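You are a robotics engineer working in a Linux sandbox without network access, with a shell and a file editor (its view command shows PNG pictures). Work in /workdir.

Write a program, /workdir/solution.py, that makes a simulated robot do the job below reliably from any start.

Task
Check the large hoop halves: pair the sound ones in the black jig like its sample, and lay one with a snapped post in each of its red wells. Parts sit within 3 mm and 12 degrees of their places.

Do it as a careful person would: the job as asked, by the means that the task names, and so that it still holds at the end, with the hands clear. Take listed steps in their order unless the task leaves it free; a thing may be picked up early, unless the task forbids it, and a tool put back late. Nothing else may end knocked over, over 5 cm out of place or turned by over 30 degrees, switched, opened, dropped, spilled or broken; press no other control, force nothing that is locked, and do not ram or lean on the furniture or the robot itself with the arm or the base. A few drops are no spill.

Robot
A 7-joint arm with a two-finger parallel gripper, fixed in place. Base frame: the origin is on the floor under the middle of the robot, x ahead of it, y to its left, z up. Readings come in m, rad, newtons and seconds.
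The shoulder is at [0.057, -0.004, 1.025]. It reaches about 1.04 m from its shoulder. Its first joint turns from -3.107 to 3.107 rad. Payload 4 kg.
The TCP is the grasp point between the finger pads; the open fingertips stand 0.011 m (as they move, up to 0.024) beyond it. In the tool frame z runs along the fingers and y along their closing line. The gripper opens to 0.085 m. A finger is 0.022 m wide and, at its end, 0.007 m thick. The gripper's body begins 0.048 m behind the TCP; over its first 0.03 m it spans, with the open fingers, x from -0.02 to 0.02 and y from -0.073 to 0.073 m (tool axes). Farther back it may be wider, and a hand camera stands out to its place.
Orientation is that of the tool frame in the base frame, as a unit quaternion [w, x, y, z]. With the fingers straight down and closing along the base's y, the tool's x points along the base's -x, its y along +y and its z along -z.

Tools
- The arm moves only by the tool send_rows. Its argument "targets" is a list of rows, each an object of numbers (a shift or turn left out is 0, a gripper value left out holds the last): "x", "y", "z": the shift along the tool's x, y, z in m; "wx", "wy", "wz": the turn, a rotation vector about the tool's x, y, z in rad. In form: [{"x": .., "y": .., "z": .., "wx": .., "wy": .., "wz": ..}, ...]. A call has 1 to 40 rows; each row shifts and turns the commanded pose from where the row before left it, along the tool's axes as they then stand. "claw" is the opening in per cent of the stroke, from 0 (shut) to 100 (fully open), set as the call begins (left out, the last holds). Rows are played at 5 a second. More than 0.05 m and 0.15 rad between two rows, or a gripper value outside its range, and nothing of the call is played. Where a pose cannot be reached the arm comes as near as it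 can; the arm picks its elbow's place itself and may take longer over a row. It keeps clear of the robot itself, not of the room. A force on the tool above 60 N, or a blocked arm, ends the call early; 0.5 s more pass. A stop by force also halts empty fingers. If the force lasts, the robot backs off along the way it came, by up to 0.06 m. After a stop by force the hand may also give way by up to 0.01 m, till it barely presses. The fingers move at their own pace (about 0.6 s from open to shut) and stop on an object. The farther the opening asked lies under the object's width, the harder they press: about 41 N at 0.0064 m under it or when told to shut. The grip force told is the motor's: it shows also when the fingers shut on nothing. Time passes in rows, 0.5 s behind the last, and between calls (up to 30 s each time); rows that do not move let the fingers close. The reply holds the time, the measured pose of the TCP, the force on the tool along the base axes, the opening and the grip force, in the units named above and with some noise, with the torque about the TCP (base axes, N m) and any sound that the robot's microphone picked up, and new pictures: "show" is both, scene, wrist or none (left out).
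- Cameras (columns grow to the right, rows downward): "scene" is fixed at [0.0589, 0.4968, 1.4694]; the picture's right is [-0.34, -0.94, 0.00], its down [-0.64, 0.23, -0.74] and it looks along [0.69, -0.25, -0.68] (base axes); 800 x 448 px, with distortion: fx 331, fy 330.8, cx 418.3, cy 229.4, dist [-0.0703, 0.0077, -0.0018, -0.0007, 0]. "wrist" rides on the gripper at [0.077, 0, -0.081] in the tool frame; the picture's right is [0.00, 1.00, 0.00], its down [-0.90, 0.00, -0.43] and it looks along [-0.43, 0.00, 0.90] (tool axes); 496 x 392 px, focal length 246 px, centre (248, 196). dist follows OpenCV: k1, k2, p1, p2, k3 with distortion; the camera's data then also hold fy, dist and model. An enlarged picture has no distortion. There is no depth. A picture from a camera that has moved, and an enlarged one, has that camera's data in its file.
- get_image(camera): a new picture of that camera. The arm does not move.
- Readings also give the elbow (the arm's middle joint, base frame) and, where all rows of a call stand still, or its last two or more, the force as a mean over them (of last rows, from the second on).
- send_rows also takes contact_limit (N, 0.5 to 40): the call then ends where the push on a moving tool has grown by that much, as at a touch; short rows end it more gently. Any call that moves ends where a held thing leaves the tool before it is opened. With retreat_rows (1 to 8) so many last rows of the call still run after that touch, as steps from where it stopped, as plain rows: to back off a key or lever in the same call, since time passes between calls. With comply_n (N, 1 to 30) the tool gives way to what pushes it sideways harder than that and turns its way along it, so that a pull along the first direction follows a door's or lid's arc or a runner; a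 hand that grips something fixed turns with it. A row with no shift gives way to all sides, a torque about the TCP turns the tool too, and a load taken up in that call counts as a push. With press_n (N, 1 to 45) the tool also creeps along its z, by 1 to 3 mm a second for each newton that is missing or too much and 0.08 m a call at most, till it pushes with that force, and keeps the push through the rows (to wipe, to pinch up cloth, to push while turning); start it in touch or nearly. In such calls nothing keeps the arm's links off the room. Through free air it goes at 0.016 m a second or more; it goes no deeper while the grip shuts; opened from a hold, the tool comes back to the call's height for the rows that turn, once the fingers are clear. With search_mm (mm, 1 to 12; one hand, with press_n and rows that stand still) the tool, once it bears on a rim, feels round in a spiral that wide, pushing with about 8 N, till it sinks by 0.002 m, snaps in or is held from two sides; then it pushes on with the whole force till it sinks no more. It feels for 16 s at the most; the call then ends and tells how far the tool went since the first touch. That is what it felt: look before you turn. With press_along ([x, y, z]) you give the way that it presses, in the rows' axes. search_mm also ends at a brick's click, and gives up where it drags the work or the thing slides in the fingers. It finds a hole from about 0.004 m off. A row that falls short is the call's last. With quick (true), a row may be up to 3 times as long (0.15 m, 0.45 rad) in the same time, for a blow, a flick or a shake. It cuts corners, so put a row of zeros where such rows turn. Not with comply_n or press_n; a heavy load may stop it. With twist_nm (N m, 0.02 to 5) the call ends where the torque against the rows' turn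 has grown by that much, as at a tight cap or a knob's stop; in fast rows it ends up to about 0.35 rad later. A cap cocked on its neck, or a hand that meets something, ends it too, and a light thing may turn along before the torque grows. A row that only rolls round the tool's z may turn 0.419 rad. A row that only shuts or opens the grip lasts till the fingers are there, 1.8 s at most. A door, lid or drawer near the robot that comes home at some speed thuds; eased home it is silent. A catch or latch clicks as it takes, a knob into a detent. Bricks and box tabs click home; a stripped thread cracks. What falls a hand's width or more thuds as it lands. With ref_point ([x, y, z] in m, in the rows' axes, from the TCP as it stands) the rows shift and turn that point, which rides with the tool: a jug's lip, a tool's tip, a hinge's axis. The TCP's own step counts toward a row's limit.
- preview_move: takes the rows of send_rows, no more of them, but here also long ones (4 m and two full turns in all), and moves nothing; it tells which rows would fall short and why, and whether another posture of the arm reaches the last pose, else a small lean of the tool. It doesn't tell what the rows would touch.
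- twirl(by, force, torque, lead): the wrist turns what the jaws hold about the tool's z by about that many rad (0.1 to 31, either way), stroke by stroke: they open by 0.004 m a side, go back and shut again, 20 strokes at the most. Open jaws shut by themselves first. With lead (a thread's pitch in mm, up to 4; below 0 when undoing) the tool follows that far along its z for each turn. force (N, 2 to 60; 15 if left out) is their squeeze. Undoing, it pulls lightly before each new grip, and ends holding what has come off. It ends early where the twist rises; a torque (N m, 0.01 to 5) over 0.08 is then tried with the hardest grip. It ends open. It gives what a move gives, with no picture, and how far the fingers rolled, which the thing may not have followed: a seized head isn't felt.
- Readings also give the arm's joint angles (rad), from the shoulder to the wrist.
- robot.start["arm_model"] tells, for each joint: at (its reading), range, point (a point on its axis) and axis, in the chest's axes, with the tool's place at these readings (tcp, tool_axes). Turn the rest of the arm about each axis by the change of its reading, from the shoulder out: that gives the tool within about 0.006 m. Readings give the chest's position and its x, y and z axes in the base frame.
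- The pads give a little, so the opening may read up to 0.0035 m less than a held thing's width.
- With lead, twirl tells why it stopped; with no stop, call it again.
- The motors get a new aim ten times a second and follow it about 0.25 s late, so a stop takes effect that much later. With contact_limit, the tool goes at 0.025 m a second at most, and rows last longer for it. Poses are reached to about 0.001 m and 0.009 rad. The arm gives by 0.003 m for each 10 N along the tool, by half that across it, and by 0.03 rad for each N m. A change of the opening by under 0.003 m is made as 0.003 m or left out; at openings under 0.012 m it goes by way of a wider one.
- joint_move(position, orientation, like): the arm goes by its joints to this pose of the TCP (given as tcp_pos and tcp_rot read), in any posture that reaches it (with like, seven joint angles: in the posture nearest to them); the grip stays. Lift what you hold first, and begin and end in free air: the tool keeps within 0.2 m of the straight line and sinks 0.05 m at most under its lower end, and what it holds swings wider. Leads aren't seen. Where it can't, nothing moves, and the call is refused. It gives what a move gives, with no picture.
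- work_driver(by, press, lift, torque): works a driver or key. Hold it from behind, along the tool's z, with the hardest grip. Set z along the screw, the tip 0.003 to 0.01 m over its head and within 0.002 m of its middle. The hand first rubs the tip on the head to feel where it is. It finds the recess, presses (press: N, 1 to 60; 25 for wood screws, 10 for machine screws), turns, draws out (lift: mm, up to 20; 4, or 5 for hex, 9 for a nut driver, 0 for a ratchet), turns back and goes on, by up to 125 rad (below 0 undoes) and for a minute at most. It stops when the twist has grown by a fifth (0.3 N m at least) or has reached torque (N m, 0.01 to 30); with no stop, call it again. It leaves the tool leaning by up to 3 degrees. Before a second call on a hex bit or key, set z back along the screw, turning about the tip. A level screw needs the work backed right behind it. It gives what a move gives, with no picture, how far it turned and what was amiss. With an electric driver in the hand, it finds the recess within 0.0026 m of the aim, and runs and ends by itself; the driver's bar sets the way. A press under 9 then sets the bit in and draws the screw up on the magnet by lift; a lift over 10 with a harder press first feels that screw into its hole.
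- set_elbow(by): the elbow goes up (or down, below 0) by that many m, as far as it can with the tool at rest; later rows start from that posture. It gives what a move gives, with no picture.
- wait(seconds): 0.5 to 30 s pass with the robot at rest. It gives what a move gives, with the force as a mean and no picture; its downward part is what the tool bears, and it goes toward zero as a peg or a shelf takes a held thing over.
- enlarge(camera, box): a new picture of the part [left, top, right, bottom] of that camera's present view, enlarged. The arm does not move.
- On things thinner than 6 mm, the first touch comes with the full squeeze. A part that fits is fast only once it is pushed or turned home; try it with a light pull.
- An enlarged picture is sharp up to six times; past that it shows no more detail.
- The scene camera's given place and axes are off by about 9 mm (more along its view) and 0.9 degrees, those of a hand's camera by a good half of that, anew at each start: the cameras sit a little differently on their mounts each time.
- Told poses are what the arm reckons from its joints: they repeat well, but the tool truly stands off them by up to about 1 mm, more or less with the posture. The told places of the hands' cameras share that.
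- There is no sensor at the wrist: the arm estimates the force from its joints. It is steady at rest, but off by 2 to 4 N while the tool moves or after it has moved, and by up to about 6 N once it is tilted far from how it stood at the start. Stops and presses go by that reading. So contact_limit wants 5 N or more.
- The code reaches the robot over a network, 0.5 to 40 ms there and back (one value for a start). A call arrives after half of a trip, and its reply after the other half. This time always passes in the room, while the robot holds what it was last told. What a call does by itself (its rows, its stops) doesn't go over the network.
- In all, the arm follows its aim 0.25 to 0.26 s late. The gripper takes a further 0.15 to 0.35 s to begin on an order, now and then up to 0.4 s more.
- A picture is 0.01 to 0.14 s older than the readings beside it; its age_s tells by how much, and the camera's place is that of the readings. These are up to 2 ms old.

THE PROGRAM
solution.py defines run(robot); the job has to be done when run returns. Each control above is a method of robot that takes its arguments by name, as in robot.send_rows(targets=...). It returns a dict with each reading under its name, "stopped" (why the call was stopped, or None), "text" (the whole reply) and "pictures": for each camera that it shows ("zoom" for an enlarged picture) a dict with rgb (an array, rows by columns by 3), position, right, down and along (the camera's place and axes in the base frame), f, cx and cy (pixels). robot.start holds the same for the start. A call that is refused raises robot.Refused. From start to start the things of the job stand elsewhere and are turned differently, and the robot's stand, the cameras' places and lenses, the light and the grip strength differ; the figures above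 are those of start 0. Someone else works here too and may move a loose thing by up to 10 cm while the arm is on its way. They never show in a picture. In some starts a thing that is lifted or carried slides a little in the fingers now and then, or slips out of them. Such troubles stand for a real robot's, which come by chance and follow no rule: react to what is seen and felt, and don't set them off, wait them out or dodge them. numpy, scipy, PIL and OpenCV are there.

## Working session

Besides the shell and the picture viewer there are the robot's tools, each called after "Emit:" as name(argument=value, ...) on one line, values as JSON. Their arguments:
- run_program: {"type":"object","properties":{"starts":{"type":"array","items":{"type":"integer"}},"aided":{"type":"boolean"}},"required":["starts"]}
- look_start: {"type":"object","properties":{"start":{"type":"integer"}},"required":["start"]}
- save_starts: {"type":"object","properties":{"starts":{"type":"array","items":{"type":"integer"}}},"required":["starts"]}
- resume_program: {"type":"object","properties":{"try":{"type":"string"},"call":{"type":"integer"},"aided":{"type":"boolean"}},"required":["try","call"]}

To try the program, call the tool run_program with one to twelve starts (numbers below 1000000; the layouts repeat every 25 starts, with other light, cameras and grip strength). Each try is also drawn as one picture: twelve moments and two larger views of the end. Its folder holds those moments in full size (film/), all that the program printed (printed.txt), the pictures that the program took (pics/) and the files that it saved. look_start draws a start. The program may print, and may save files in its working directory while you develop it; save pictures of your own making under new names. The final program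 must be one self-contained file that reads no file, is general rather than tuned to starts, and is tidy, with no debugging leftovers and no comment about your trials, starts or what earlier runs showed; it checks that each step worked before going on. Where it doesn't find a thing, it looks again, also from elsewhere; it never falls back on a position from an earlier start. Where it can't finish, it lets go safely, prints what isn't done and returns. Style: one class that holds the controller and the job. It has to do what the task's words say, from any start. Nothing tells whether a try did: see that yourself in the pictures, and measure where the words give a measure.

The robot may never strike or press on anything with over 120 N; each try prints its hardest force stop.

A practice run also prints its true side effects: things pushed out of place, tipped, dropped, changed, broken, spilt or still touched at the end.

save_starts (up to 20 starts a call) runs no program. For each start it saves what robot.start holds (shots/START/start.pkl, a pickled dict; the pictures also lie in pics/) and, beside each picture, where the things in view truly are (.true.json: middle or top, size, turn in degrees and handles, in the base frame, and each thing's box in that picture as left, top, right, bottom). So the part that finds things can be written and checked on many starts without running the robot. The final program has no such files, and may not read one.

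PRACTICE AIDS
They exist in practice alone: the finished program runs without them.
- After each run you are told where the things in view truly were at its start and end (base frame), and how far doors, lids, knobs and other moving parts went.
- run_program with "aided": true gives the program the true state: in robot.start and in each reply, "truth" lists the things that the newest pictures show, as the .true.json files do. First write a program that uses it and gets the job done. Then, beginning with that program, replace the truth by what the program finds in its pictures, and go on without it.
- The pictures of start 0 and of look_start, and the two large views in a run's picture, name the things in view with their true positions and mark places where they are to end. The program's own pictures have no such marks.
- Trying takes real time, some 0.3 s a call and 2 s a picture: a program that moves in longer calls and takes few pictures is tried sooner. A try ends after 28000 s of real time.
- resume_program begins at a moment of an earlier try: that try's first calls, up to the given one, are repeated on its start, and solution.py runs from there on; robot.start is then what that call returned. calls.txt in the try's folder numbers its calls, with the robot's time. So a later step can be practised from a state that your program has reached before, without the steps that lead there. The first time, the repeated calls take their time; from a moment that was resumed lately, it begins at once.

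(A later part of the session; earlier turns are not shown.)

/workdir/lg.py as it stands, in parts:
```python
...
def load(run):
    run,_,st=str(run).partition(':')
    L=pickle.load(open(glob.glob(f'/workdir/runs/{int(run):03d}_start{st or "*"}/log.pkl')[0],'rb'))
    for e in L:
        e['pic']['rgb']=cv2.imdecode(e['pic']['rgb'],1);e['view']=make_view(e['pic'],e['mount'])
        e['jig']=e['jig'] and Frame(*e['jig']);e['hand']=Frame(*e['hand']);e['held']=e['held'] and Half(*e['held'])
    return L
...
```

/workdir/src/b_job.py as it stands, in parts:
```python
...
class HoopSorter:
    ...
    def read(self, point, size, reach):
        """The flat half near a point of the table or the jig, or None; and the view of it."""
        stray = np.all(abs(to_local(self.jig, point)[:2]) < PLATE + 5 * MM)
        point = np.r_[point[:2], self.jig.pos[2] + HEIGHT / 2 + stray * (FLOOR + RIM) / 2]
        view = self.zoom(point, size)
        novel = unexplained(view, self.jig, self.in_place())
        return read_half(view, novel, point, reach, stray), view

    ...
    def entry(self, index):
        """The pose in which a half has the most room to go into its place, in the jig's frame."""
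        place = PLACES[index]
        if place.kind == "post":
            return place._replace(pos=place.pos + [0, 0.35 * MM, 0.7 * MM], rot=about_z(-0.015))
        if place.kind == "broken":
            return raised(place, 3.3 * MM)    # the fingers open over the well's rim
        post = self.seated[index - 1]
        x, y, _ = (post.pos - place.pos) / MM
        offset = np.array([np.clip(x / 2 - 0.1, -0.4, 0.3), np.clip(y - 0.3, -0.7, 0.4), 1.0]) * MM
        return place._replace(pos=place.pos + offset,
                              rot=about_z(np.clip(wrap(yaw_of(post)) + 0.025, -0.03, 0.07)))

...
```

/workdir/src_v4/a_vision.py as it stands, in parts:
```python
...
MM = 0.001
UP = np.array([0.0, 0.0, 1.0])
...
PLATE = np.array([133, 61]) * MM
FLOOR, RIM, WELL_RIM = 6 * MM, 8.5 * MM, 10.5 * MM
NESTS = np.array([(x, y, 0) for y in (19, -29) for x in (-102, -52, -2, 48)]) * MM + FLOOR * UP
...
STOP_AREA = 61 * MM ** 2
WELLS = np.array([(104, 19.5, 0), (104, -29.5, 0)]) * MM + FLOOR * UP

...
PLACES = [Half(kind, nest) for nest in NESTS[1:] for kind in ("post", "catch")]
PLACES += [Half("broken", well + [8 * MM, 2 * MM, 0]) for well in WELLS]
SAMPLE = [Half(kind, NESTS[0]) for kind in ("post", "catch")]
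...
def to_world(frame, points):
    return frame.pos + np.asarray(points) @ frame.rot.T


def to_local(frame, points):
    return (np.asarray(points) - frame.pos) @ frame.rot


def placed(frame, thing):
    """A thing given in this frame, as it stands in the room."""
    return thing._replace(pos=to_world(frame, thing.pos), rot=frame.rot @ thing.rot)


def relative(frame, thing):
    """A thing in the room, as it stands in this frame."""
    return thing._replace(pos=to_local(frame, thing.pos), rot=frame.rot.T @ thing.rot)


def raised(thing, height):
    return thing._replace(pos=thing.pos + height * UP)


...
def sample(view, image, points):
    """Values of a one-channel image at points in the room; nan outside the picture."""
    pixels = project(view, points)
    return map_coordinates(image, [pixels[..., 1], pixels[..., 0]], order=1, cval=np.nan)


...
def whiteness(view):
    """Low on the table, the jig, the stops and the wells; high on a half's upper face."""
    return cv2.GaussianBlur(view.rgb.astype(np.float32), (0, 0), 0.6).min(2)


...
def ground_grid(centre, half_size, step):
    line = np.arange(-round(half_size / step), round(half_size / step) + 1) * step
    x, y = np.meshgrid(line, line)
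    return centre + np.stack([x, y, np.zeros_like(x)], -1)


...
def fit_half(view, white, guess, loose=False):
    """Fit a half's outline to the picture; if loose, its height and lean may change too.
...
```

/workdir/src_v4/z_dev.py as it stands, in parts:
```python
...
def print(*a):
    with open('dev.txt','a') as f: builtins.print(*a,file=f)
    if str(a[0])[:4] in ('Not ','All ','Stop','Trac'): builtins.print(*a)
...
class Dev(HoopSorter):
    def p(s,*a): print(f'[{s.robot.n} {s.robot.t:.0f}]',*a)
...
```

```bash
cd /workdir && grep -A9 -E 'HANDLE 1[45]' runs/029_start289/dev.txt | grep -E 'HANDLE|held|HELD|insert|INSERT|drift|sits|SITS' | cut -c1-170 | head -50; echo; grep -hE '(sits|SITSFAIL) 1[45] ' runs/029_start*/dev.txt | cut -c1-170; grep calib runs/029_start*/dev.txt
```

```text
[523 869] HANDLE 14 broken [626.9 156.8 764.1] yaw 98.1 sc 0.93
[532 889]  held [-0.33 -0.4 ] 0.5 0.83 0.0283 align None 782.7 | T broken [0.744, -0.155, 0.783] -90.0 0
[536 896]  insert True 1 4 [-0.42 -0.17 -0.21] -0.1 [1.7, 0.3, -0.4]
[537 897]  drift [0.  0.  0.1] 103.0
[539 899]  sits 14 [ 1.63 -0.32] -2.4 sc 0.91 ov 0.06 al None | T broken [0.744, -0.156, 0.771] -92.0 0
[539 899] HANDLE 15 broken [ 647.1 -412.5  764.1] yaw 22.3 sc 1.00
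[551 921]  drift [0.1 0.  0. ] 40.0
[552 922] HANDLE 15 broken [ 566.2 -316.5  765.3] yaw 25.3 sc 0.99
[561 941]  held [-0.29  0.08] 0.3 0.76 0.0283 align None 783.7 | T broken [0.695, -0.156, 0.784] -90.0 0
[567 951]  insert True 1 6 [ 0.25  0.32 -0.48] 0.2 [-2.1, -1.9, -0.2]
[568 953]  drift [-0.11 -0.06 -0.  ] -76.0
[570 954]  sits 15 [1.21 0.22] -0.3 sc 0.91 ov -0.33 al None | T broken [0.696, -0.157, 0.771] -91.0 0
[573 962]  sits 6 [0.2  0.17] -1.7 sc 0.79 ov -1.17 al [-0.24  0.48] | T post h [0.695, 0.058, 0.77] -91.0 0
[573 962]  sits 7 [-0.08 -0.71] -0.5 sc 0.92 ov -0.73 al [-0.24  0.48] | T beaded [0.694, 0.046, 0.77] -90.0 0
[669 1102] HANDLE 15 broken [ 613.7 -228.2  764.1] yaw -100.8 sc 0.91
[678 1117]  held [-0.16  0.34] 0.1 0.73 0.0283 align None 782.8 | T broken [0.695, -0.155, 0.783] -90.0 0
[682 1124]  insert True 1 4 [ 0.44  0.27 -0.08] -0.3 [0.9, 0.9, -2.0]
[683 1125]  drift [-0.1  0.   0.1] -76.0
[685 1127]  sits 15 [0.97 0.31] -0.7 sc 0.91 ov -0.55 al None | T broken [0.696, -0.157, 0.771] -91.0 0
[688 1134]  sits 6 [0.05 0.25] -1.7 sc 0.79 ov -1.02 al [0.24 0.48] | T post h [0.695, 0.058, 0.77] -91.0 0
[688 1134]  sits 7 [-0.21 -0.64] -0.3 sc 0.92 ov -0.87 al [0.24 0.48] | T beaded [0.694, 0.046, 0.77] -90.0 0
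[781 1272] HANDLE 15 broken [ 613.7 -228.3  764.1] yaw -101.3 sc 0.91
[790 1287]  held [-0.05  0.19] 0.2 0.77 0.0283 align None 783.7 | T broken [0.695, -0.156, 0.784] -90.0 0
[792 1290]  insert True 1 2 [ 0.24  0.01 -0.86] -0.0 [-0.1, -0.9, -0.9]
[793 1291]  drift [-0.  -0.   0.1] -76.0
[795 1293]  sits 15 [-0.53 -0.31] -1.2 sc 0.91 ov -0.38 al None | T broken [0.695, -0.155, 0.771] -92.0 0
[798 1300]  sits 6 [0.14 0.12] -1.6 sc 0.86 ov -1.11 al [0.24 0.36] | T post h [0.695, 0.058, 0.77] -91.0 0
[798 1300]  sits 7 [-0.11 -0.75] -0.4 sc 0.92 ov -0.72 al [0.24 0.36] | T beaded [0.694, 0.046, 0.77] -90.0 0

[371 628]  sits 14 [0.33 0.09] -0.6 sc 0.9 ov -1.22 al None | T broken [0.745, -0.106, 0.771] -91.0 0
[390 660]  sits 15 [0.3  0.15] -0.4 sc 0.93 ov -1.24 al None | T broken [0.696, -0.106, 0.771] -91.0 0
[407 679]  sits 14 [1.58 0.3 ] -1.5 sc 0.9 ov 0.05 al None | T broken [0.745, -0.106, 0.771] -91.0 0
[409 680]  sits 15 [1.78 0.64] -1.0 sc 0.9 ov 0.31 al None | T broken [0.696, -0.106, 0.771] -91.0 0
[411 686]  sits 14 [0.16 0.36] -1.4 sc 0.89 ov -1.11 al None | T broken [0.745, -0.106, 0.771] -91.0 0
[413 687]  sits 15 [0.01 0.72] -0.3 sc 0.91 ov -0.87 al None | T broken [0.696, -0.106, 0.771] -91.0 0
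[539 899]  sits 14 [ 1.63 -0.32] -2.4 sc 0.91 ov 0.06 al None | T broken [0.744, -0.156, 0.771] -92.0 0
[570 954]  sits 15 [1.21 0.22] -0.3 sc 0.91 ov -0.33 al None | T broken [0.696, -0.157, 0.771] -91.0 0
[587 974]  sits 14 [ 1.33 -0.89] -2.5 sc 0.91 ov -0.16 al None | T broken [0.744, -0.156, 0.771] -92.0 0
[589 976]  SITSFAIL 15 [ 2.66 -0.34] -1.1 sc 0.91 ov 1.08 al None | T broken [0.696, -0.157, 0.771] -91.0 0
[591 981]  sits 14 [-0.07 -0.93] -1.9 sc 0.9 ov -0.47 al None | T broken [0.744, -0.156, 0.771] -92.0 0
[644 1060]  sits 14 [ 1.43 -0.79] -2.5 sc 0.91 ov -0.08 al None | T broken [0.744, -0.156, 0.771] -92.0 0
[646 1066]  sits 14 [ 0.01 -0.52] -1.8 sc 0.9 ov -0.79 al None | T broken [0.744, -0.156, 0.771] -92.0 0
[685 1127]  sits 15 [0.97 0.31] -0.7 sc 0.91 ov -0.55 al None | T broken [0.696, -0.157, 0.771] -91.0 0
[702 1146]  sits 14 [ 1.89 -0.48] -2.5 sc 0.91 ov 0.33 al None | T broken [0.744, -0.156, 0.771] -92.0 0
[704 1148]  SITSFAIL 15 [2.96 0.76] -1.2 sc 0.9 ov 1.48 al None | T broken [0.696, -0.157, 0.771] -91.0 0
[706 1154]  sits 14 [ 0.16 -0.41] -1.9 sc 0.91 ov -0.97 al None | T broken [0.744, -0.156, 0.771] -92.0 0
[757 1230]  sits 14 [ 1.51 -0.92] -2.5 sc 0.91 ov 0.02 al None | T broken [0.744, -0.156, 0.771] -92.0 0
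[759 1236]  sits 14 [-0.15 -0.72] -1.7 sc 0.84 ov -0.54 al None | T broken [0.744, -0.156, 0.771] -92.0 0
[795 1293]  sits 15 [-0.53 -0.31] -1.2 sc 0.91 ov -0.38 al None | T broken [0.695, -0.155, 0.771] -92.0 0
[812 1313]  sits 14 [ 1.65 -0.77] -2.5 sc 0.9 ov 0.13 al None | T broken [0.744, -0.156, 0.771] -92.0 0
[814 1314]  sits 15 [ 1.39 -0.05] -1.8 sc 0.9 ov -0.18 al None | T broken [0.695, -0.155, 0.771] -92.0 0
[816 1320]  sits 14 [-0.14 -0.77] -1.8 sc 0.86 ov -0.52 al None | T broken [0.744, -0.156, 0.771] -92.0 0
[818 1322]  sits 15 [-0.51 -0.13] -1.2 sc 0.9 ov -0.43 al None | T broken [0.695, -0.155, 0.771] -92.0 0
runs/029_start181/dev.txt:[11 37] calib True [ 0.     -0.0014  0.0056  0.0005  0.0042 -0.004 ] [0.7248 0.0001 0.7602] -89.95
runs/029_start289/dev.txt:[11 38] calib True [ 0.0018  0.0048  0.0071  0.0101 -0.0004 -0.0027] [ 0.7243 -0.0496  0.7604] -89.9
```

```bash
cd /workdir && python3 - <<'E'
import glob,re,numpy as np
R=[]
for f in sorted(glob.glob('runs/02[459]_start*/dev.txt')):
    L=[l for l in open(f) if re.search(r'(sits|SITSFAIL) 1[45] ',l)]
    out=[]
    for l in L[-6:]:
        m=re.search(r'(sits|SITSFAIL) (1[45]) \[\s*(\S+)\s+(\S+?)\s*\] (\S+)',l)
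        out.append(f"{m[2]}:{float(m[3]):+.1f},{float(m[4]):+.1f}"+('*' if m[1]!='sits' else ''))
    print(f.split('/')[1],' '.join(out))
E
ls shots | head -3; cat shots/0/*wrist*.true.json 2>/dev/null | head -c 1500; ls shots/0 shots/0/pics
```

```text
024_start1000 14:+0.6,+0.1 15:+0.1,-0.5 14:+0.6,+0.1 15:+0.1,-0.5 14:-0.6,+0.2 15:-1.1,-0.8
024_start10009 14:+0.1,+0.3 15:+0.8,+0.5 14:+0.2,+0.2 15:+0.7,+0.4 14:-1.1,+0.3 15:-0.2,+0.7
024_start11010 14:-1.1,-0.4 15:-1.5,-0.2 14:+0.5,+0.3 15:+0.4,+0.3 14:-0.8,+0.0 15:-0.7,+0.1
024_start12011 14:-0.4,+0.3 15:+0.4,-0.1 14:-0.2,-0.0 15:+0.5,-0.8 14:-1.7,-0.1 15:-1.0,-0.9
024_start2001 14:+0.3,+0.5 15:-0.5,+0.2 14:+0.1,+0.4 15:+0.8,+1.0 14:-1.4,+0.3 15:-0.9,+0.6
024_start3002 14:-0.1,-0.1 15:-0.9,+0.1 14:+0.0,+0.3 15:+0.7,+0.5 14:-1.1,+0.3 15:-0.9,+0.2
024_start4003 14:-1.7,-0.3 15:-0.7,-0.9 14:+0.2,-0.4 15:+1.2,-0.8 14:-1.0,-0.3 15:-0.5,-0.5
024_start5004 14:-0.2,-0.2 15:-1.0,+0.3 14:+1.3,+0.1 15:+0.7,+0.5 14:+0.2,-0.1 15:-0.6,+0.3
024_start6005 14:-1.0,-0.5 15:+0.1,+0.1 14:+0.3,+0.3 15:-0.1,+0.0 14:-0.7,+0.3 15:-1.1,+0.0
024_start7006 14:-0.6,-0.7 15:-1.0,-0.9 14:+0.7,-0.8 15:+0.9,-0.5 14:-0.8,-0.7 15:-0.5,-0.8
024_start8007 14:-0.5,-0.6 15:-0.5,+0.0 14:+0.8,-0.3 15:+0.8,+0.2 14:-0.5,-0.4 15:-0.5,+0.1
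024_start9008 14:-0.8,+0.4 15:-0.5,-0.1 14:+0.6,+0.4 15:+1.1,+0.1 14:-0.2,+0.3 15:+0.1,-1.3
025_start13012 14:+0.2,+0.3 15:-0.7,-0.1 14:+0.3,+0.2 15:+0.8,-0.2 14:-1.4,-0.0 15:-0.8,-0.0
025_start14013 14:+0.1,+0.2 15:-0.2,+0.2 14:+0.3,+0.6 15:-0.4,+0.3 14:-1.2,+0.5 15:-1.7,+0.2
025_start15014 14:+1.2,+0.5 15:-1.1,-0.1 14:+1.1,+0.3 15:-0.2,+0.5 14:+0.2,-0.1 15:-1.1,+0.0
025_start16015 15:-0.9,-0.2 14:-0.5,+0.1 14:+0.5,+0.2 15:+0.2,+0.1 14:-0.6,-0.1 15:-0.8,-0.1
025_start17016 14:-0.3,-0.5 15:-0.7,-0.1 14:+0.8,-0.3 15:+0.4,+0.1 14:-0.3,-0.5 15:-0.5,-0.2
025_start18017 14:-0.8,+0.1 15:-0.2,-0.0 14:+0.7,+0.2 15:+0.7,+0.3 14:-0.6,+0.3 15:-0.1,+0.3
025_start19018 14:+0.8,+0.8 15:+0.2,+0.6 14:+1.2,+0.2 15:+0.3,+0.1 14:-0.1,+0.4 15:-0.8,+0.2
025_start20019 14:-0.1,+0.1 15:+0.1,+0.0 14:+1.2,+0.3 15:+0.0,-0.2 14:+0.1,+0.3 15:-0.9,-0.1
025_start21020 14:-0.5,+0.0 15:-0.9,-0.1 14:+1.4,-0.4 15:+0.6,-0.3 14:-0.4,+0.0 15:-0.9,-0.1
025_start22021 14:-0.9,-0.3 15:-0.6,-0.9 14:+0.5,+0.2 15:+1.3,-0.1 14:-0.7,+0.2 15:-0.1,-0.1
025_start23022 14:+0.3,-0.2 15:-0.1,-0.2 14:-0.0,-1.0 15:+1.2,-0.2 14:-1.8,-1.1 15:-0.4,-0.4
025_start24023 14:-0.8,-0.2 15:-1.0,-0.4 14:+0.1,-0.6 15:-0.1,-0.4 14:-0.8,-0.2 15:-0.8,-0.2
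029_start181 14:+0.3,+0.1 15:+0.3,+0.1 14:+1.6,+0.3 15:+1.8,+0.6 14:+0.2,+0.4 15:+0.0,+0.7
029_start289 14:-0.1,-0.7 15:-0.5,-0.3 14:+1.6,-0.8 15:+1.4,-0.1 14:-0.1,-0.8 15:-0.5,-0.1
0
1
10
shots/0:
pics
start.pkl

shots/0/pics:
000_scene.json
000_scene.png
000_scene.true.json
000_wrist.json
000_wrist.png
000_wrist.true.json
```

```bash
cd /workdir && cat lg.py; python3 -c "
import json
for t in json.load(open('shots/0/pics/000_scene.true.json')): print(t)
" 2>&1 | cut -c1-260 | head -12
```

```text
import pickle,sys,glob
import numpy as np,cv2
exec(open('/workdir/src/a_vision.py').read()+open('/workdir/src/b_job.py').read())
from mont import mont
np.set_printoptions(suppress=True,linewidth=200,precision=3)
def load(run):
    run,_,st=str(run).partition(':')
    L=pickle.load(open(glob.glob(f'/workdir/runs/{int(run):03d}_start{st or "*"}/log.pkl')[0],'rb'))
    for e in L:
        e['pic']['rgb']=cv2.imdecode(e['pic']['rgb'],1);e['view']=make_view(e['pic'],e['mount'])
        e['jig']=e['jig'] and Frame(*e['jig']);e['hand']=Frame(*e['hand']);e['held']=e['held'] and Half(*e['held'])
    return L
def overlay(v,h,k=1):
    im=cv2.resize(v.rgb,None,fx=k,fy=k,interpolation=cv2.INTER_CUBIC).copy()
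    if h is None: return im
    P,N=outline(SIDE[h.kind]);W=to_world(h,P)
    e,f=bright_edges(v,whiteness(v),W,N@h.rot.T,.0005+1.5*pixel_size(v,h.pos))
    for a,b,ok in zip(project(v,W),project(v,e),f):
        cv2.circle(im,tuple(int(x) for x in np.round((a+.5)*k-.5)),2,(255,0,0) if ok else (255,255,0),-1)
        if ok: cv2.circle(im,tuple(int(x) for x in np.round((b+.5)*k-.5)),1,(0,0,255),-1)
    cv2.putText(im,f'{h.kind} {h.score:.2f}',(5,40),0,.6,(255,255,0),2)
    return im
def lab(im,e):
    im=im.copy();cv2.putText(im,f"{e['n']} {' '.join(e['stack'][:4])}",(5,18),0,.5,(255,255,0),1);return im
if __name__=='__main__':
    L=load(sys.argv[1]);ims=[]
    for e in L:
        if any(str(e['n'])==a or a in e['stack'] or ('-' in a and int(a.split('-')[0])<=e['n']<=int(a.split('-')[1])) for a in sys.argv[2:]): ims.append(lab(e['view'].rgb,e))
    mont(ims[:16],3 if len(ims)<=9 else 4,'/tmp/m.png')
time_s
things
```

View /workdir/start0/pics/000_scene.png

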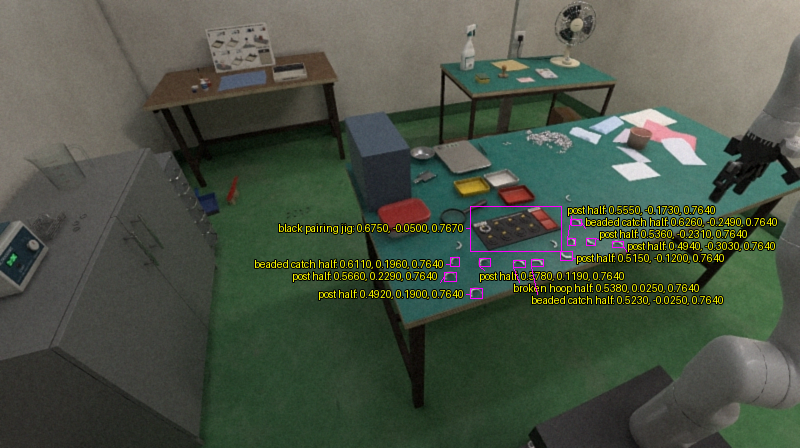

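```bash
cd /workdir && cat > t25.py <<'E'
from lg import *
ims=[]
for run in ('29:181','29:289','25:13012','24:5004'):
    L=load(run)
    Z=[e for e in L if 'inspect_jig' in e['stack']][-18:]
    Z=[e for e in Z if to_local(e['jig'],e['point'])[0]>.09]
    # height of the half from two sides
    for h in (0,0.5,1,1.2,1.5):
        o=[]
        for e in Z:
            v,j=e['view'],e['jig']; i=14 if to_local(j,e['point'])[1]>0 else 15
            f=relative(j,fit_half(v,whiteness(v),placed(j,raised(PLACES[i],h*MM))))
            o.append((i,((f.pos-PLACES[i].pos)*1000).round(2)[:2]))
        print(run,h,o)
    e=[e for e in L if 'locate_jig' in e['stack']][-1]
    v,j=e['view'],e['jig']
    g=ground_grid(np.array([.104,-.005,WELL_RIM]),.055,.00015)
    im=np.stack([np.nan_to_num(sample(v,v.rgb[...,c].astype(np.float32),to_world(j,g))) for c in range(3)],-1).astype(np.uint8).copy()
    def px(p): return tuple(np.round((np.array(p[:2])-g[0,0,:2])/.00015).astype(int).tolist())
    for w in WELLS:
        cv2.drawMarker(im,px(w),(0,255,255),0,20,1)
        cv2.rectangle(im,px(w-.023),px(w+.023),(0,255,255),1)
    ims.append(im[::-1])
cv2.imwrite('/tmp/m.png',np.vstack([np.hstack(ims[:2]),np.hstack(ims[2:])])[...,::-1])
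E
python3 t25.py; python3 -c "
import json
for t in json.load(open('shots/0/pics/000_scene.true.json'))['things']: print(t)
" 2>&1 | cut -c1-260 | head -12
```

```text
29:181 0 [(14, array([1.58, 0.3 ])), (15, array([1.78, 0.64])), (14, array([0.16, 0.36])), (15, array([0.01, 0.72]))]
29:181 0.5 [(14, array([1.34, 0.31])), (15, array([1.54, 0.66])), (14, array([0.53, 0.38])), (15, array([0.35, 0.74]))]
29:181 1 [(14, array([1.1 , 0.32])), (15, array([1.3 , 0.67])), (14, array([0.86, 0.39])), (15, array([0.69, 0.75]))]
29:181 1.2 [(14, array([1.01, 0.32])), (15, array([1.2 , 0.67])), (14, array([0.99, 0.39])), (15, array([0.82, 0.76]))]
29:181 1.5 [(14, array([0.86, 0.33])), (15, array([1.05, 0.68])), (14, array([1.19, 0.4 ])), (15, array([1.02, 0.77]))]
29:289 0 [(14, array([ 1.65, -0.77])), (15, array([ 1.39, -0.05])), (14, array([-0.14, -0.77])), (15, array([-0.51, -0.13]))]
29:289 0.5 [(14, array([ 1.42, -0.72])), (15, array([ 1.17, -0.02])), (14, array([ 0.18, -0.75])), (15, array([-0.2 , -0.12]))]
29:289 1 [(14, array([ 1.19, -0.69])), (15, array([0.94, 0.01])), (14, array([ 0.5 , -0.74])), (15, array([ 0.12, -0.11]))]
29:289 1.2 [(14, array([ 1.1 , -0.68])), (15, array([0.85, 0.01])), (14, array([ 0.62, -0.74])), (15, array([ 0.24, -0.1 ]))]
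29:289 1.5 [(14, array([ 0.97, -0.66])), (15, array([0.72, 0.02])), (14, array([ 0.81, -0.73])), (15, array([ 0.43, -0.09]))]
25:13012 0 [(14, array([0.33, 0.22])), (15, array([ 0.81, -0.24])), (14, array([-1.34, -0.06])), (15, array([-0.85, -0.02]))]
25:13012 0.5 [(14, array([0.1 , 0.27])), (15, array([ 0.57, -0.19])), (14, array([-1.01, -0.04])), (15, array([-0.52, -0.03]))]
25:13012 1 [(14, array([-0.15,  0.33])), (15, array([ 0.32, -0.15])), (14, array([-0.66, -0.05])), (15, array([-0.19, -0.03]))]
25:13012 1.2 [(14, array([-0.24,  0.35])), (15, array([ 0.23, -0.14])), (14, array([-0.53, -0.06])), (15, array([-0.06, -0.04]))]
25:13012 1.5 [(14, array([-0.38,  0.37])), (15, array([ 0.08, -0.12])), (14, array([-0.33, -0.06])), (15, array([ 0.14, -0.04]))]
24:5004 0 [(14, array([1.27, 0.07])), (15, array([0.65, 0.51])), (14, array([ 0.19, -0.13])), (15, array([-0.55,  0.28]))]
24:5004 0.5 [(14, array([1.04, 0.09])), (15, array([0.44, 0.53])), (14, array([ 0.5 , -0.13])), (15, array([-0.23,  0.29]))]
24:5004 1 [(14, array([0.82, 0.1 ])), (15, array([0.22, 0.54])), (14, array([ 0.8 , -0.12])), (15, array([0.08, 0.3 ]))]
24:5004 1.2 [(14, array([0.73, 0.11])), (15, array([0.13, 0.55])), (14, array([ 0.93, -0.12])), (15, array([0.2, 0.3]))]
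24:5004 1.5 [(14, array([0.6 , 0.12])), (15, array([-0.  ,  0.55])), (14, array([ 1.11, -0.12])), (15, array([0.39, 0.31]))]
{'name': 'black pairing jig', 'centre': [0.675, -0.05, 0.767], 'size': [0.266, 0.122, 0.014], 'yaw': -90.0, 'tilt': 0, 'foot_top_z': [0.76, 0.774], 'box': [470, 206, 561, 251]}
{'name': 'post half', 'centre': [0.515, -0.12, 0.764], 'size': [0.021, 0.031, 0.008], 'yaw': -65.0, 'tilt': 0, 'foot_top_z': [0.76, 0.768], 'box': [560, 251, 572, 260]}
{'name': 'beaded catch half', 'centre': [0.611, 0.196, 0.764], 'size': [0.019, 0.03, 0.008], 'yaw': 50.0, 'tilt': 0, 'foot_top_z': [0.76, 0.768], 'box': [450, 257, 459, 266]}
{'name': 'post half', 'centre': [0.578, 0.119, 0.764], 'size': [0.021, 0.031, 0.008], 'yaw': -179.0, 'tilt': 0, 'foot_top_z': [0.76, 0.768], 'box': [479, 258, 490, 266]}
{'name': 'broken hoop half', 'centre': [0.538, 0.025, 0.764], 'size': [0.019, 0.029, 0.008], 'yaw': 117.0, 'tilt': 0, 'foot_top_z': [0.76, 0.768], 'box': [513, 260, 525, 267]}
{'name': 'beaded catch half', 'centre': [0.523, -0.025, 0.764], 'size': [0.019, 0.03, 0.008], 'yaw': -30.0, 'tilt': 0, 'foot_top_z': [0.76, 0.768], 'box': [531, 259, 543, 266]}
{'name': 'post half', 'centre': [0.566, 0.229, 0.764], 'size': [0.021, 0.031, 0.008], 'yaw': 176.0, 'tilt': 0, 'foot_top_z': [0.76, 0.768], 'box': [444, 272, 456, 281]}
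{'name': 'post half', 'centre': [0.492, 0.19, 0.764], 'size': [0.021, 0.031, 0.008], 'yaw': -178.0, 'tilt': 0, 'foot_top_z': [0.76, 0.768], 'box': [470, 288, 482, 298]}
{'name': 'beaded catch half', 'centre': [0.735, -0.306, 0.764], 'size': [0.019, 0.03, 0.008], 'yaw': 82.0, 'tilt': 0, 'foot_top_z': [0.76, 0.768]}
{'name': 'post half', 'centre': [0.536, -0.231, 0.764], 'size': [0.021, 0.031, 0.008], 'yaw': -99.0, 'tilt': 0, 'foot_top_z': [0.76, 0.768], 'box': [586, 238, 595, 245]}
{'name': 'beaded catch half', 'centre': [0.626, -0.249, 0.764], 'size': [0.019, 0.03, 0.008], 'yaw': -49.0, 'tilt': 0, 'foot_top_z': [0.76, 0.768], 'box': [571, 219, 581, 225]}
{'name': 'post half', 'centre': [0.555, -0.173, 0.764], 'size': [0.021, 0.031, 0.008], 'yaw': 67.0, 'tilt': 0, 'foot_top_z': [0.76, 0.768], 'box': [567, 238, 575, 245]}
```

View /tmp/m.png

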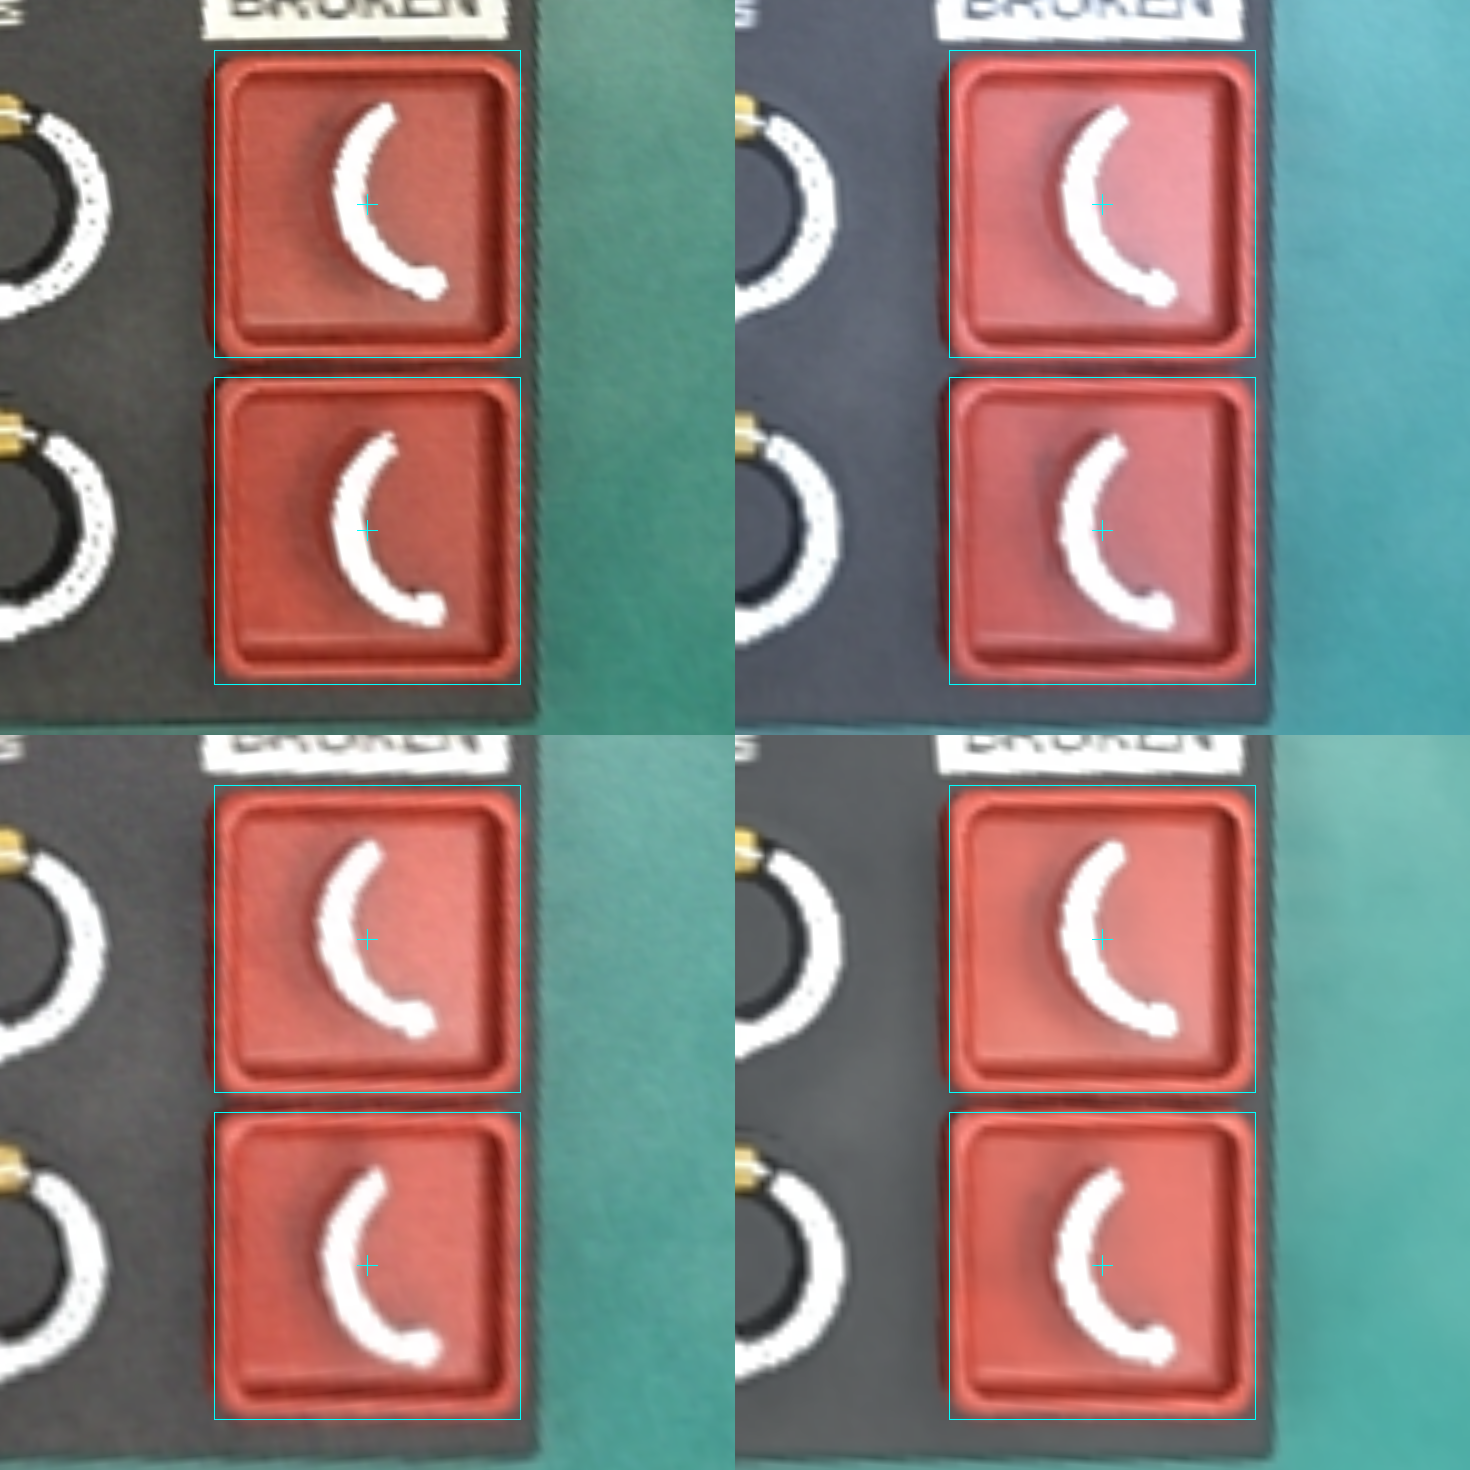

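```bash
cd /workdir && grep -n 'WELL_RIM' src/*.py; python3 - <<'E'
import re
p='src/a_vision.py'; s=open(p).read()
s=s.replace("FLOOR, RIM, WELL_RIM = 6 * MM, 8.5 * MM, 10.5 * MM","FLOOR, RIM, WELL_FLOOR = 6 * MM, 8.5 * MM, 7.2 * MM")
s=s.replace("(104, -29.5, 0)]) * MM + FLOOR * UP","(104, -29.5, 0)]) * MM + WELL_FLOOR * UP")
s=s.replace("well + [8 * MM, 2 * MM, 0]","well + [7 * MM, 2 * MM, 0]")
open(p,'w').write(s)
p='src/b_job.py'; s=open(p).read()
s=s.replace("raised(place, 3.3 * MM) ","raised(place, 2.1 * MM) ")
open(p,'w').write(s)
E
diff -r src src_v4; sh build.sh final; python3 - <<'E'
import ast,re
s=open('/workdir/solution.py').read(); t=ast.parse(s)
names=set()
for n in ast.walk(t):
    if isinstance(n,(ast.FunctionDef,ast.ClassDef)): names.add(n.name)
for n in t.body:
    if isinstance(n,ast.Assign):
        for x in ast.walk(n.targets[0]):
            if isinstance(x,ast.Name): names.add(x.id)
    if isinstance(n,(ast.Import,ast.ImportFrom)):
        for a in n.names: names.add(a.asname or a.name)
print('unused',[n for n in names if len(re.findall(r'\b'+n+r'\b',s))<2])
E
sh build.sh
```

```text
src/a_vision.py:22:FLOOR, RIM, WELL_RIM = 6 * MM, 8.5 * MM, 10.5 * MM
diff -r src/a_vision.py src_v4/a_vision.py
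22c22
< FLOOR, RIM, WELL_FLOOR = 6 * MM, 8.5 * MM, 7.2 * MM
---
> FLOOR, RIM, WELL_RIM = 6 * MM, 8.5 * MM, 10.5 * MM
27c27
< WELLS = np.array([(104, 19.5, 0), (104, -29.5, 0)]) * MM + WELL_FLOOR * UP
---
> WELLS = np.array([(104, 19.5, 0), (104, -29.5, 0)]) * MM + FLOOR * UP
54c54
< PLACES += [Half("broken", well + [7 * MM, 2 * MM, 0]) for well in WELLS]
---
> PLACES += [Half("broken", well + [8 * MM, 2 * MM, 0]) for well in WELLS]
diff -r src/b_job.py src_v4/b_job.py
492c492
<             return raised(place, 2.1 * MM)    # the fingers open over the well's rim
---
>             return raised(place, 3.3 * MM)    # the fingers open over the well's rim
unused ['__init__', 'lean_of']
```

Emit:
run_program(starts=[289,181,16015,12011], aided=true)

```text
start 289: the program ran to its end; ended at 1596 s after 1024 calls; force stops 0; side effects: none; picture: runs/030_start289/film.png
truly, at the start (base frame, m): black pairing jig middle [0.725, -0.05, 0.767], turned -90.0 degrees; post half middle [0.612, -0.12, 0.764], turned -128.0 degrees; beaded catch half middle [0.613, 0.062, 0.764], turned -13.0 degrees; post half middle [0.631, -0.062, 0.764], turned -159.0 degrees; broken hoop half middle [0.627, 0.158, 0.764], turned 98.0 degrees; beaded catch half middle [0.598, 0.286, 0.764], turned 107.0 degrees; post half middle [0.754, 0.129, 0.764], turned -180.0 degrees; beaded catch half middle [0.696, 0.253, 0.764], turned -139.0 degrees; post half middle [0.723, 0.183, 0.764], turned -158.0 degrees; beaded catch half middle [0.707, 0.126, 0.764], turned -132.0 degrees; post half middle [0.78, -0.285, 0.764], turned 59.0 degrees; beaded catch half middle [0.688, -0.327, 0.764], turned 44.0 degrees; post half middle [0.683, -0.228, 0.764], turned 149.0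 degrees; beaded catch half middle [0.566, -0.186, 0.764], turned 74.0 degrees; broken hoop half middle [0.648, -0.412, 0.764], turned 22.0 degrees; post half middle [0.634, -0.246, 0.764], turned -157.0 degrees
truly, at the end (base frame, m): black pairing jig middle [0.725, -0.05, 0.767], turned -90.0 degrees; post half middle [0.744, 0.008, 0.77], turned -92.0 degrees; beaded catch half middle [0.743, -0.004, 0.77], turned -91.0 degrees; post half middle [0.744, -0.042, 0.77], turned -91.0 degrees; broken hoop half middle [0.745, -0.155, 0.771], turned -92.0 degrees; beaded catch half middle [0.695, -0.104, 0.77], turned -89.0 degrees; post half middle [0.696, -0.042, 0.77], turned -91.0 degrees; beaded catch half middle [0.742, -0.104, 0.77], turned -90.0 degrees; post half middle [0.695, 0.008, 0.77], turned -91.0 degrees; beaded catch half middle [0.695, -0.004, 0.77], turned -90.0 degrees; post half middle [0.696, -0.092, 0.77], turned -91.0 degrees; beaded catch half middle [0.695, 0.046, 0.77], turned -90.0 degrees; post half middle [0.696, 0.058, 0.77], turned -91.0 degrees; beaded catch half middle [0.743, -0.054, 0.77], turned -90.0 degrees; broken hoop half middle [0.697, -0.155, 0.771], turned -90.0 degrees; post half middle [0.744, -0.092, 0.77], turned -92.0 degrees
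All halves are in place.

start 181: the program ran to its end; ended at 650 s after 401 calls; force stops 0; side effects: none; picture: runs/030_start181/film.png
truly, at the start (base frame, m): black pairing jig middle [0.725, 0.0, 0.767], turned -90.0 degrees; post half middle [0.617, 0.325, 0.764], turned 113.0 degrees; beaded catch half middle [0.573, 0.069, 0.764], turned 94.0 degrees; post half middle [0.751, 0.382, 0.764], turned 52.0 degrees; broken hoop half middle [0.69, 0.245, 0.764], turned 31.0 degrees; beaded catch half middle [0.569, -0.052, 0.764], turned 143.0 degrees; post half middle [0.572, 0.119, 0.764], turned -133.0 degrees; beaded catch half middle [0.738, 0.212, 0.764], turned 0.0 degrees; post half middle [0.656, 0.171, 0.764], turned -171.0 degrees; beaded catch half middle [0.562, -0.266, 0.764], turned 15.0 degrees; post half middle [0.568, 0.002, 0.764], turned -26.0 degrees; beaded catch half middle [0.641, -0.196, 0.764], turned -105.0 degrees; post half middle [0.59, -0.207, 0.764], turned 55.0 degrees; beaded catch half middle [0.68, -0.235, 0.764], turned -92.0 degrees; broken hoop half middle [0.62, 0.007, 0.764], turned 75.0 degrees; post half middle [0.633, -0.286, 0.764], turned -24.0 degrees
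truly, at the end (base frame, m): black pairing jig middle [0.725, 0.0, 0.767], turned -90.0 degrees; post half middle [0.695, 0.008, 0.77], turned -91.0 degrees; beaded catch half middle [0.695, -0.005, 0.77], turned -90.0 degrees; post half middle [0.695, -0.042, 0.77], turned -91.0 degrees; broken hoop half middle [0.696, -0.105, 0.771], turned -92.0 degrees; beaded catch half middle [0.743, -0.005, 0.77], turned -89.0 degrees; post half middle [0.744, 0.008, 0.77], turned -90.0 degrees; beaded catch half middle [0.695, -0.055, 0.77], turned -89.0 degrees; post half middle [0.696, 0.108, 0.77], turned -91.0 degrees; beaded catch half middle [0.743, 0.045, 0.77], turned -90.0 degrees; post half middle [0.744, 0.057, 0.77], turned -91.0 degrees; beaded catch half middle [0.743, -0.054, 0.77], turned -89.0 degrees; post half middle [0.744, -0.042, 0.77], turned -91.0 degrees; beaded catch half middle [0.695, 0.045, 0.77], turned -91.0 degrees; broken hoop half middle [0.745, -0.105, 0.771], turned -92.0 degrees; post half middle [0.696, 0.057, 0.77], turned -92.0 degrees
All halves are in place.

start 16015: the program ran to its end; ended at 735 s after 462 calls; force stops 0; side effects: none; picture: runs/030_start16015/film.png
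truly, at the start (base frame, m): black pairing jig middle [0.625, -0.1, 0.767], turned -90.0 degrees; post half middle [0.531, -0.096, 0.764], turned 116.0 degrees; beaded catch half middle [0.453, 0.035, 0.764], turned 14.0 degrees; post half middle [0.62, 0.092, 0.764], turned -114.0 degrees; broken hoop half middle [0.553, 0.113, 0.764], turned 116.0 degrees; beaded catch half middle [0.567, 0.069, 0.764], turned 111.0 degrees; post half middle [0.466, -0.045, 0.764], turned 150.0 degrees; beaded catch half middle [0.512, -0.042, 0.764], turned -173.0 degrees; post half middle [0.498, 0.05, 0.764], turned 168.0 degrees; beaded catch half middle [0.568, -0.323, 0.764], turned -125.0 degrees; post half middle [0.796, -0.324, 0.764], turned 88.0 degrees; beaded catch half middle [0.571, -0.399, 0.764], turned -93.0 degrees; post half middle [0.509, -0.313, 0.764], turned -33.0 degrees; beaded catch half middle [0.619, -0.34, 0.764], turned 6.0 degrees; broken hoop half middle [0.698, -0.4, 0.764], turned -66.0 degrees; post half middle [0.47, -0.123, 0.764], turned 0.0 degrees
truly, at the end (base frame, m): black pairing jig middle [0.625, -0.1, 0.767], turned -90.0 degrees; post half middle [0.643, -0.142, 0.77], turned -91.0 degrees; beaded catch half middle [0.643, -0.054, 0.77], turned -91.0 degrees; post half middle [0.596, -0.092, 0.77], turned -90.0 degrees; broken hoop half middle [0.646, -0.204, 0.771], turned -90.0 degrees; beaded catch half middle [0.595, -0.005, 0.77], turned -91.0 degrees; post half middle [0.595, 0.008, 0.77], turned -91.0 degrees; beaded catch half middle [0.642, -0.154, 0.77], turned -90.0 degrees; post half middle [0.644, -0.092, 0.77], turned -91.0 degrees; beaded catch half middle [0.594, -0.054, 0.77], turned -90.0 degrees; post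 half middle [0.596, -0.143, 0.77], turned -91.0 degrees; beaded catch half middle [0.595, -0.104, 0.77], turned -90.0 degrees; post half middle [0.596, -0.043, 0.77], turned -92.0 degrees; beaded catch half middle [0.595, -0.155, 0.77], turned -90.0 degrees; broken hoop half middle [0.596, -0.204, 0.771], turned -91.0 degrees; post half middle [0.644, -0.043, 0.77], turned -92.0 degrees
All halves are in place.

start 12011: the program ran to its end; ended at 597 s after 362 calls; force stops 0; side effects: none; picture: runs/030_start12011/film.png
truly, at the start (base frame, m): black pairing jig middle [0.675, -0.05, 0.767], turned -90.0 degrees; post half middle [0.512, 0.225, 0.764], turned 120.0 degrees; beaded catch half middle [0.65, 0.144, 0.764], turned 69.0 degrees; post half middle [0.546, 0.066, 0.764], turned -46.0 degrees; broken hoop half middle [0.547, 0.14, 0.764], turned -117.0 degrees; beaded catch half middle [0.556, -0.008, 0.764], turned -176.0 degrees; post half middle [0.627, 0.325, 0.764], turned -147.0 degrees; beaded catch half middle [0.568, -0.1, 0.764], turned 122.0 degrees; post half middle [0.697, 0.257, 0.764], turned -17.0 degrees; beaded catch half middle [0.552, -0.356, 0.764], turned -117.0 degrees; post half middle [0.579, -0.187, 0.764], turned -162.0 degrees; beaded catch half middle [0.712, -0.371, 0.764], turned 111.0 degrees; post half middle [0.767, -0.313, 0.764], turned 44.0 degrees; beaded catch half middle [0.502, -0.15, 0.764], turned 177.0 degrees; broken hoop half middle [0.842, -0.242, 0.764], turned 69.0 degrees; post half middle [0.576, -0.282, 0.764], turned -169.0 degrees
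truly, at the end (base frame, m): black pairing jig middle [0.675, -0.05, 0.767], turned -90.0 degrees; post half middle [0.646, 0.057, 0.77], turned -90.0 degrees; beaded catch half middle [0.645, 0.045, 0.77], turned -89.0 degrees; post half middle [0.694, 0.007, 0.77], turned -90.0 degrees; broken hoop half middle [0.695, -0.154, 0.771], turned -91.0 degrees; beaded catch half middle [0.693, -0.054, 0.77], turned -90.0 degrees; post half middle [0.645, 0.008, 0.77], turned -91.0 degrees; beaded catch half middle [0.693, -0.104, 0.77], turned -91.0 degrees; post half middle [0.646, -0.043, 0.77], turned -91.0 degrees; beaded catch half middle [0.645, -0.004, 0.77], turned -90.0 degrees; post half middle [0.694, -0.042, 0.77], turned -91.0 degrees; beaded catch half middle [0.645, -0.104, 0.77], turned -90.0 degrees; post half middle [0.645, -0.093, 0.77], turned -91.0 degrees; beaded catch half middle [0.694, -0.004, 0.77], turned -89.0 degrees; broken hoop half middle [0.646, -0.155, 0.771], turned -91.0 degrees; post half middle [0.693, -0.092, 0.77], turned -91.0 degrees
All halves are in place.
```

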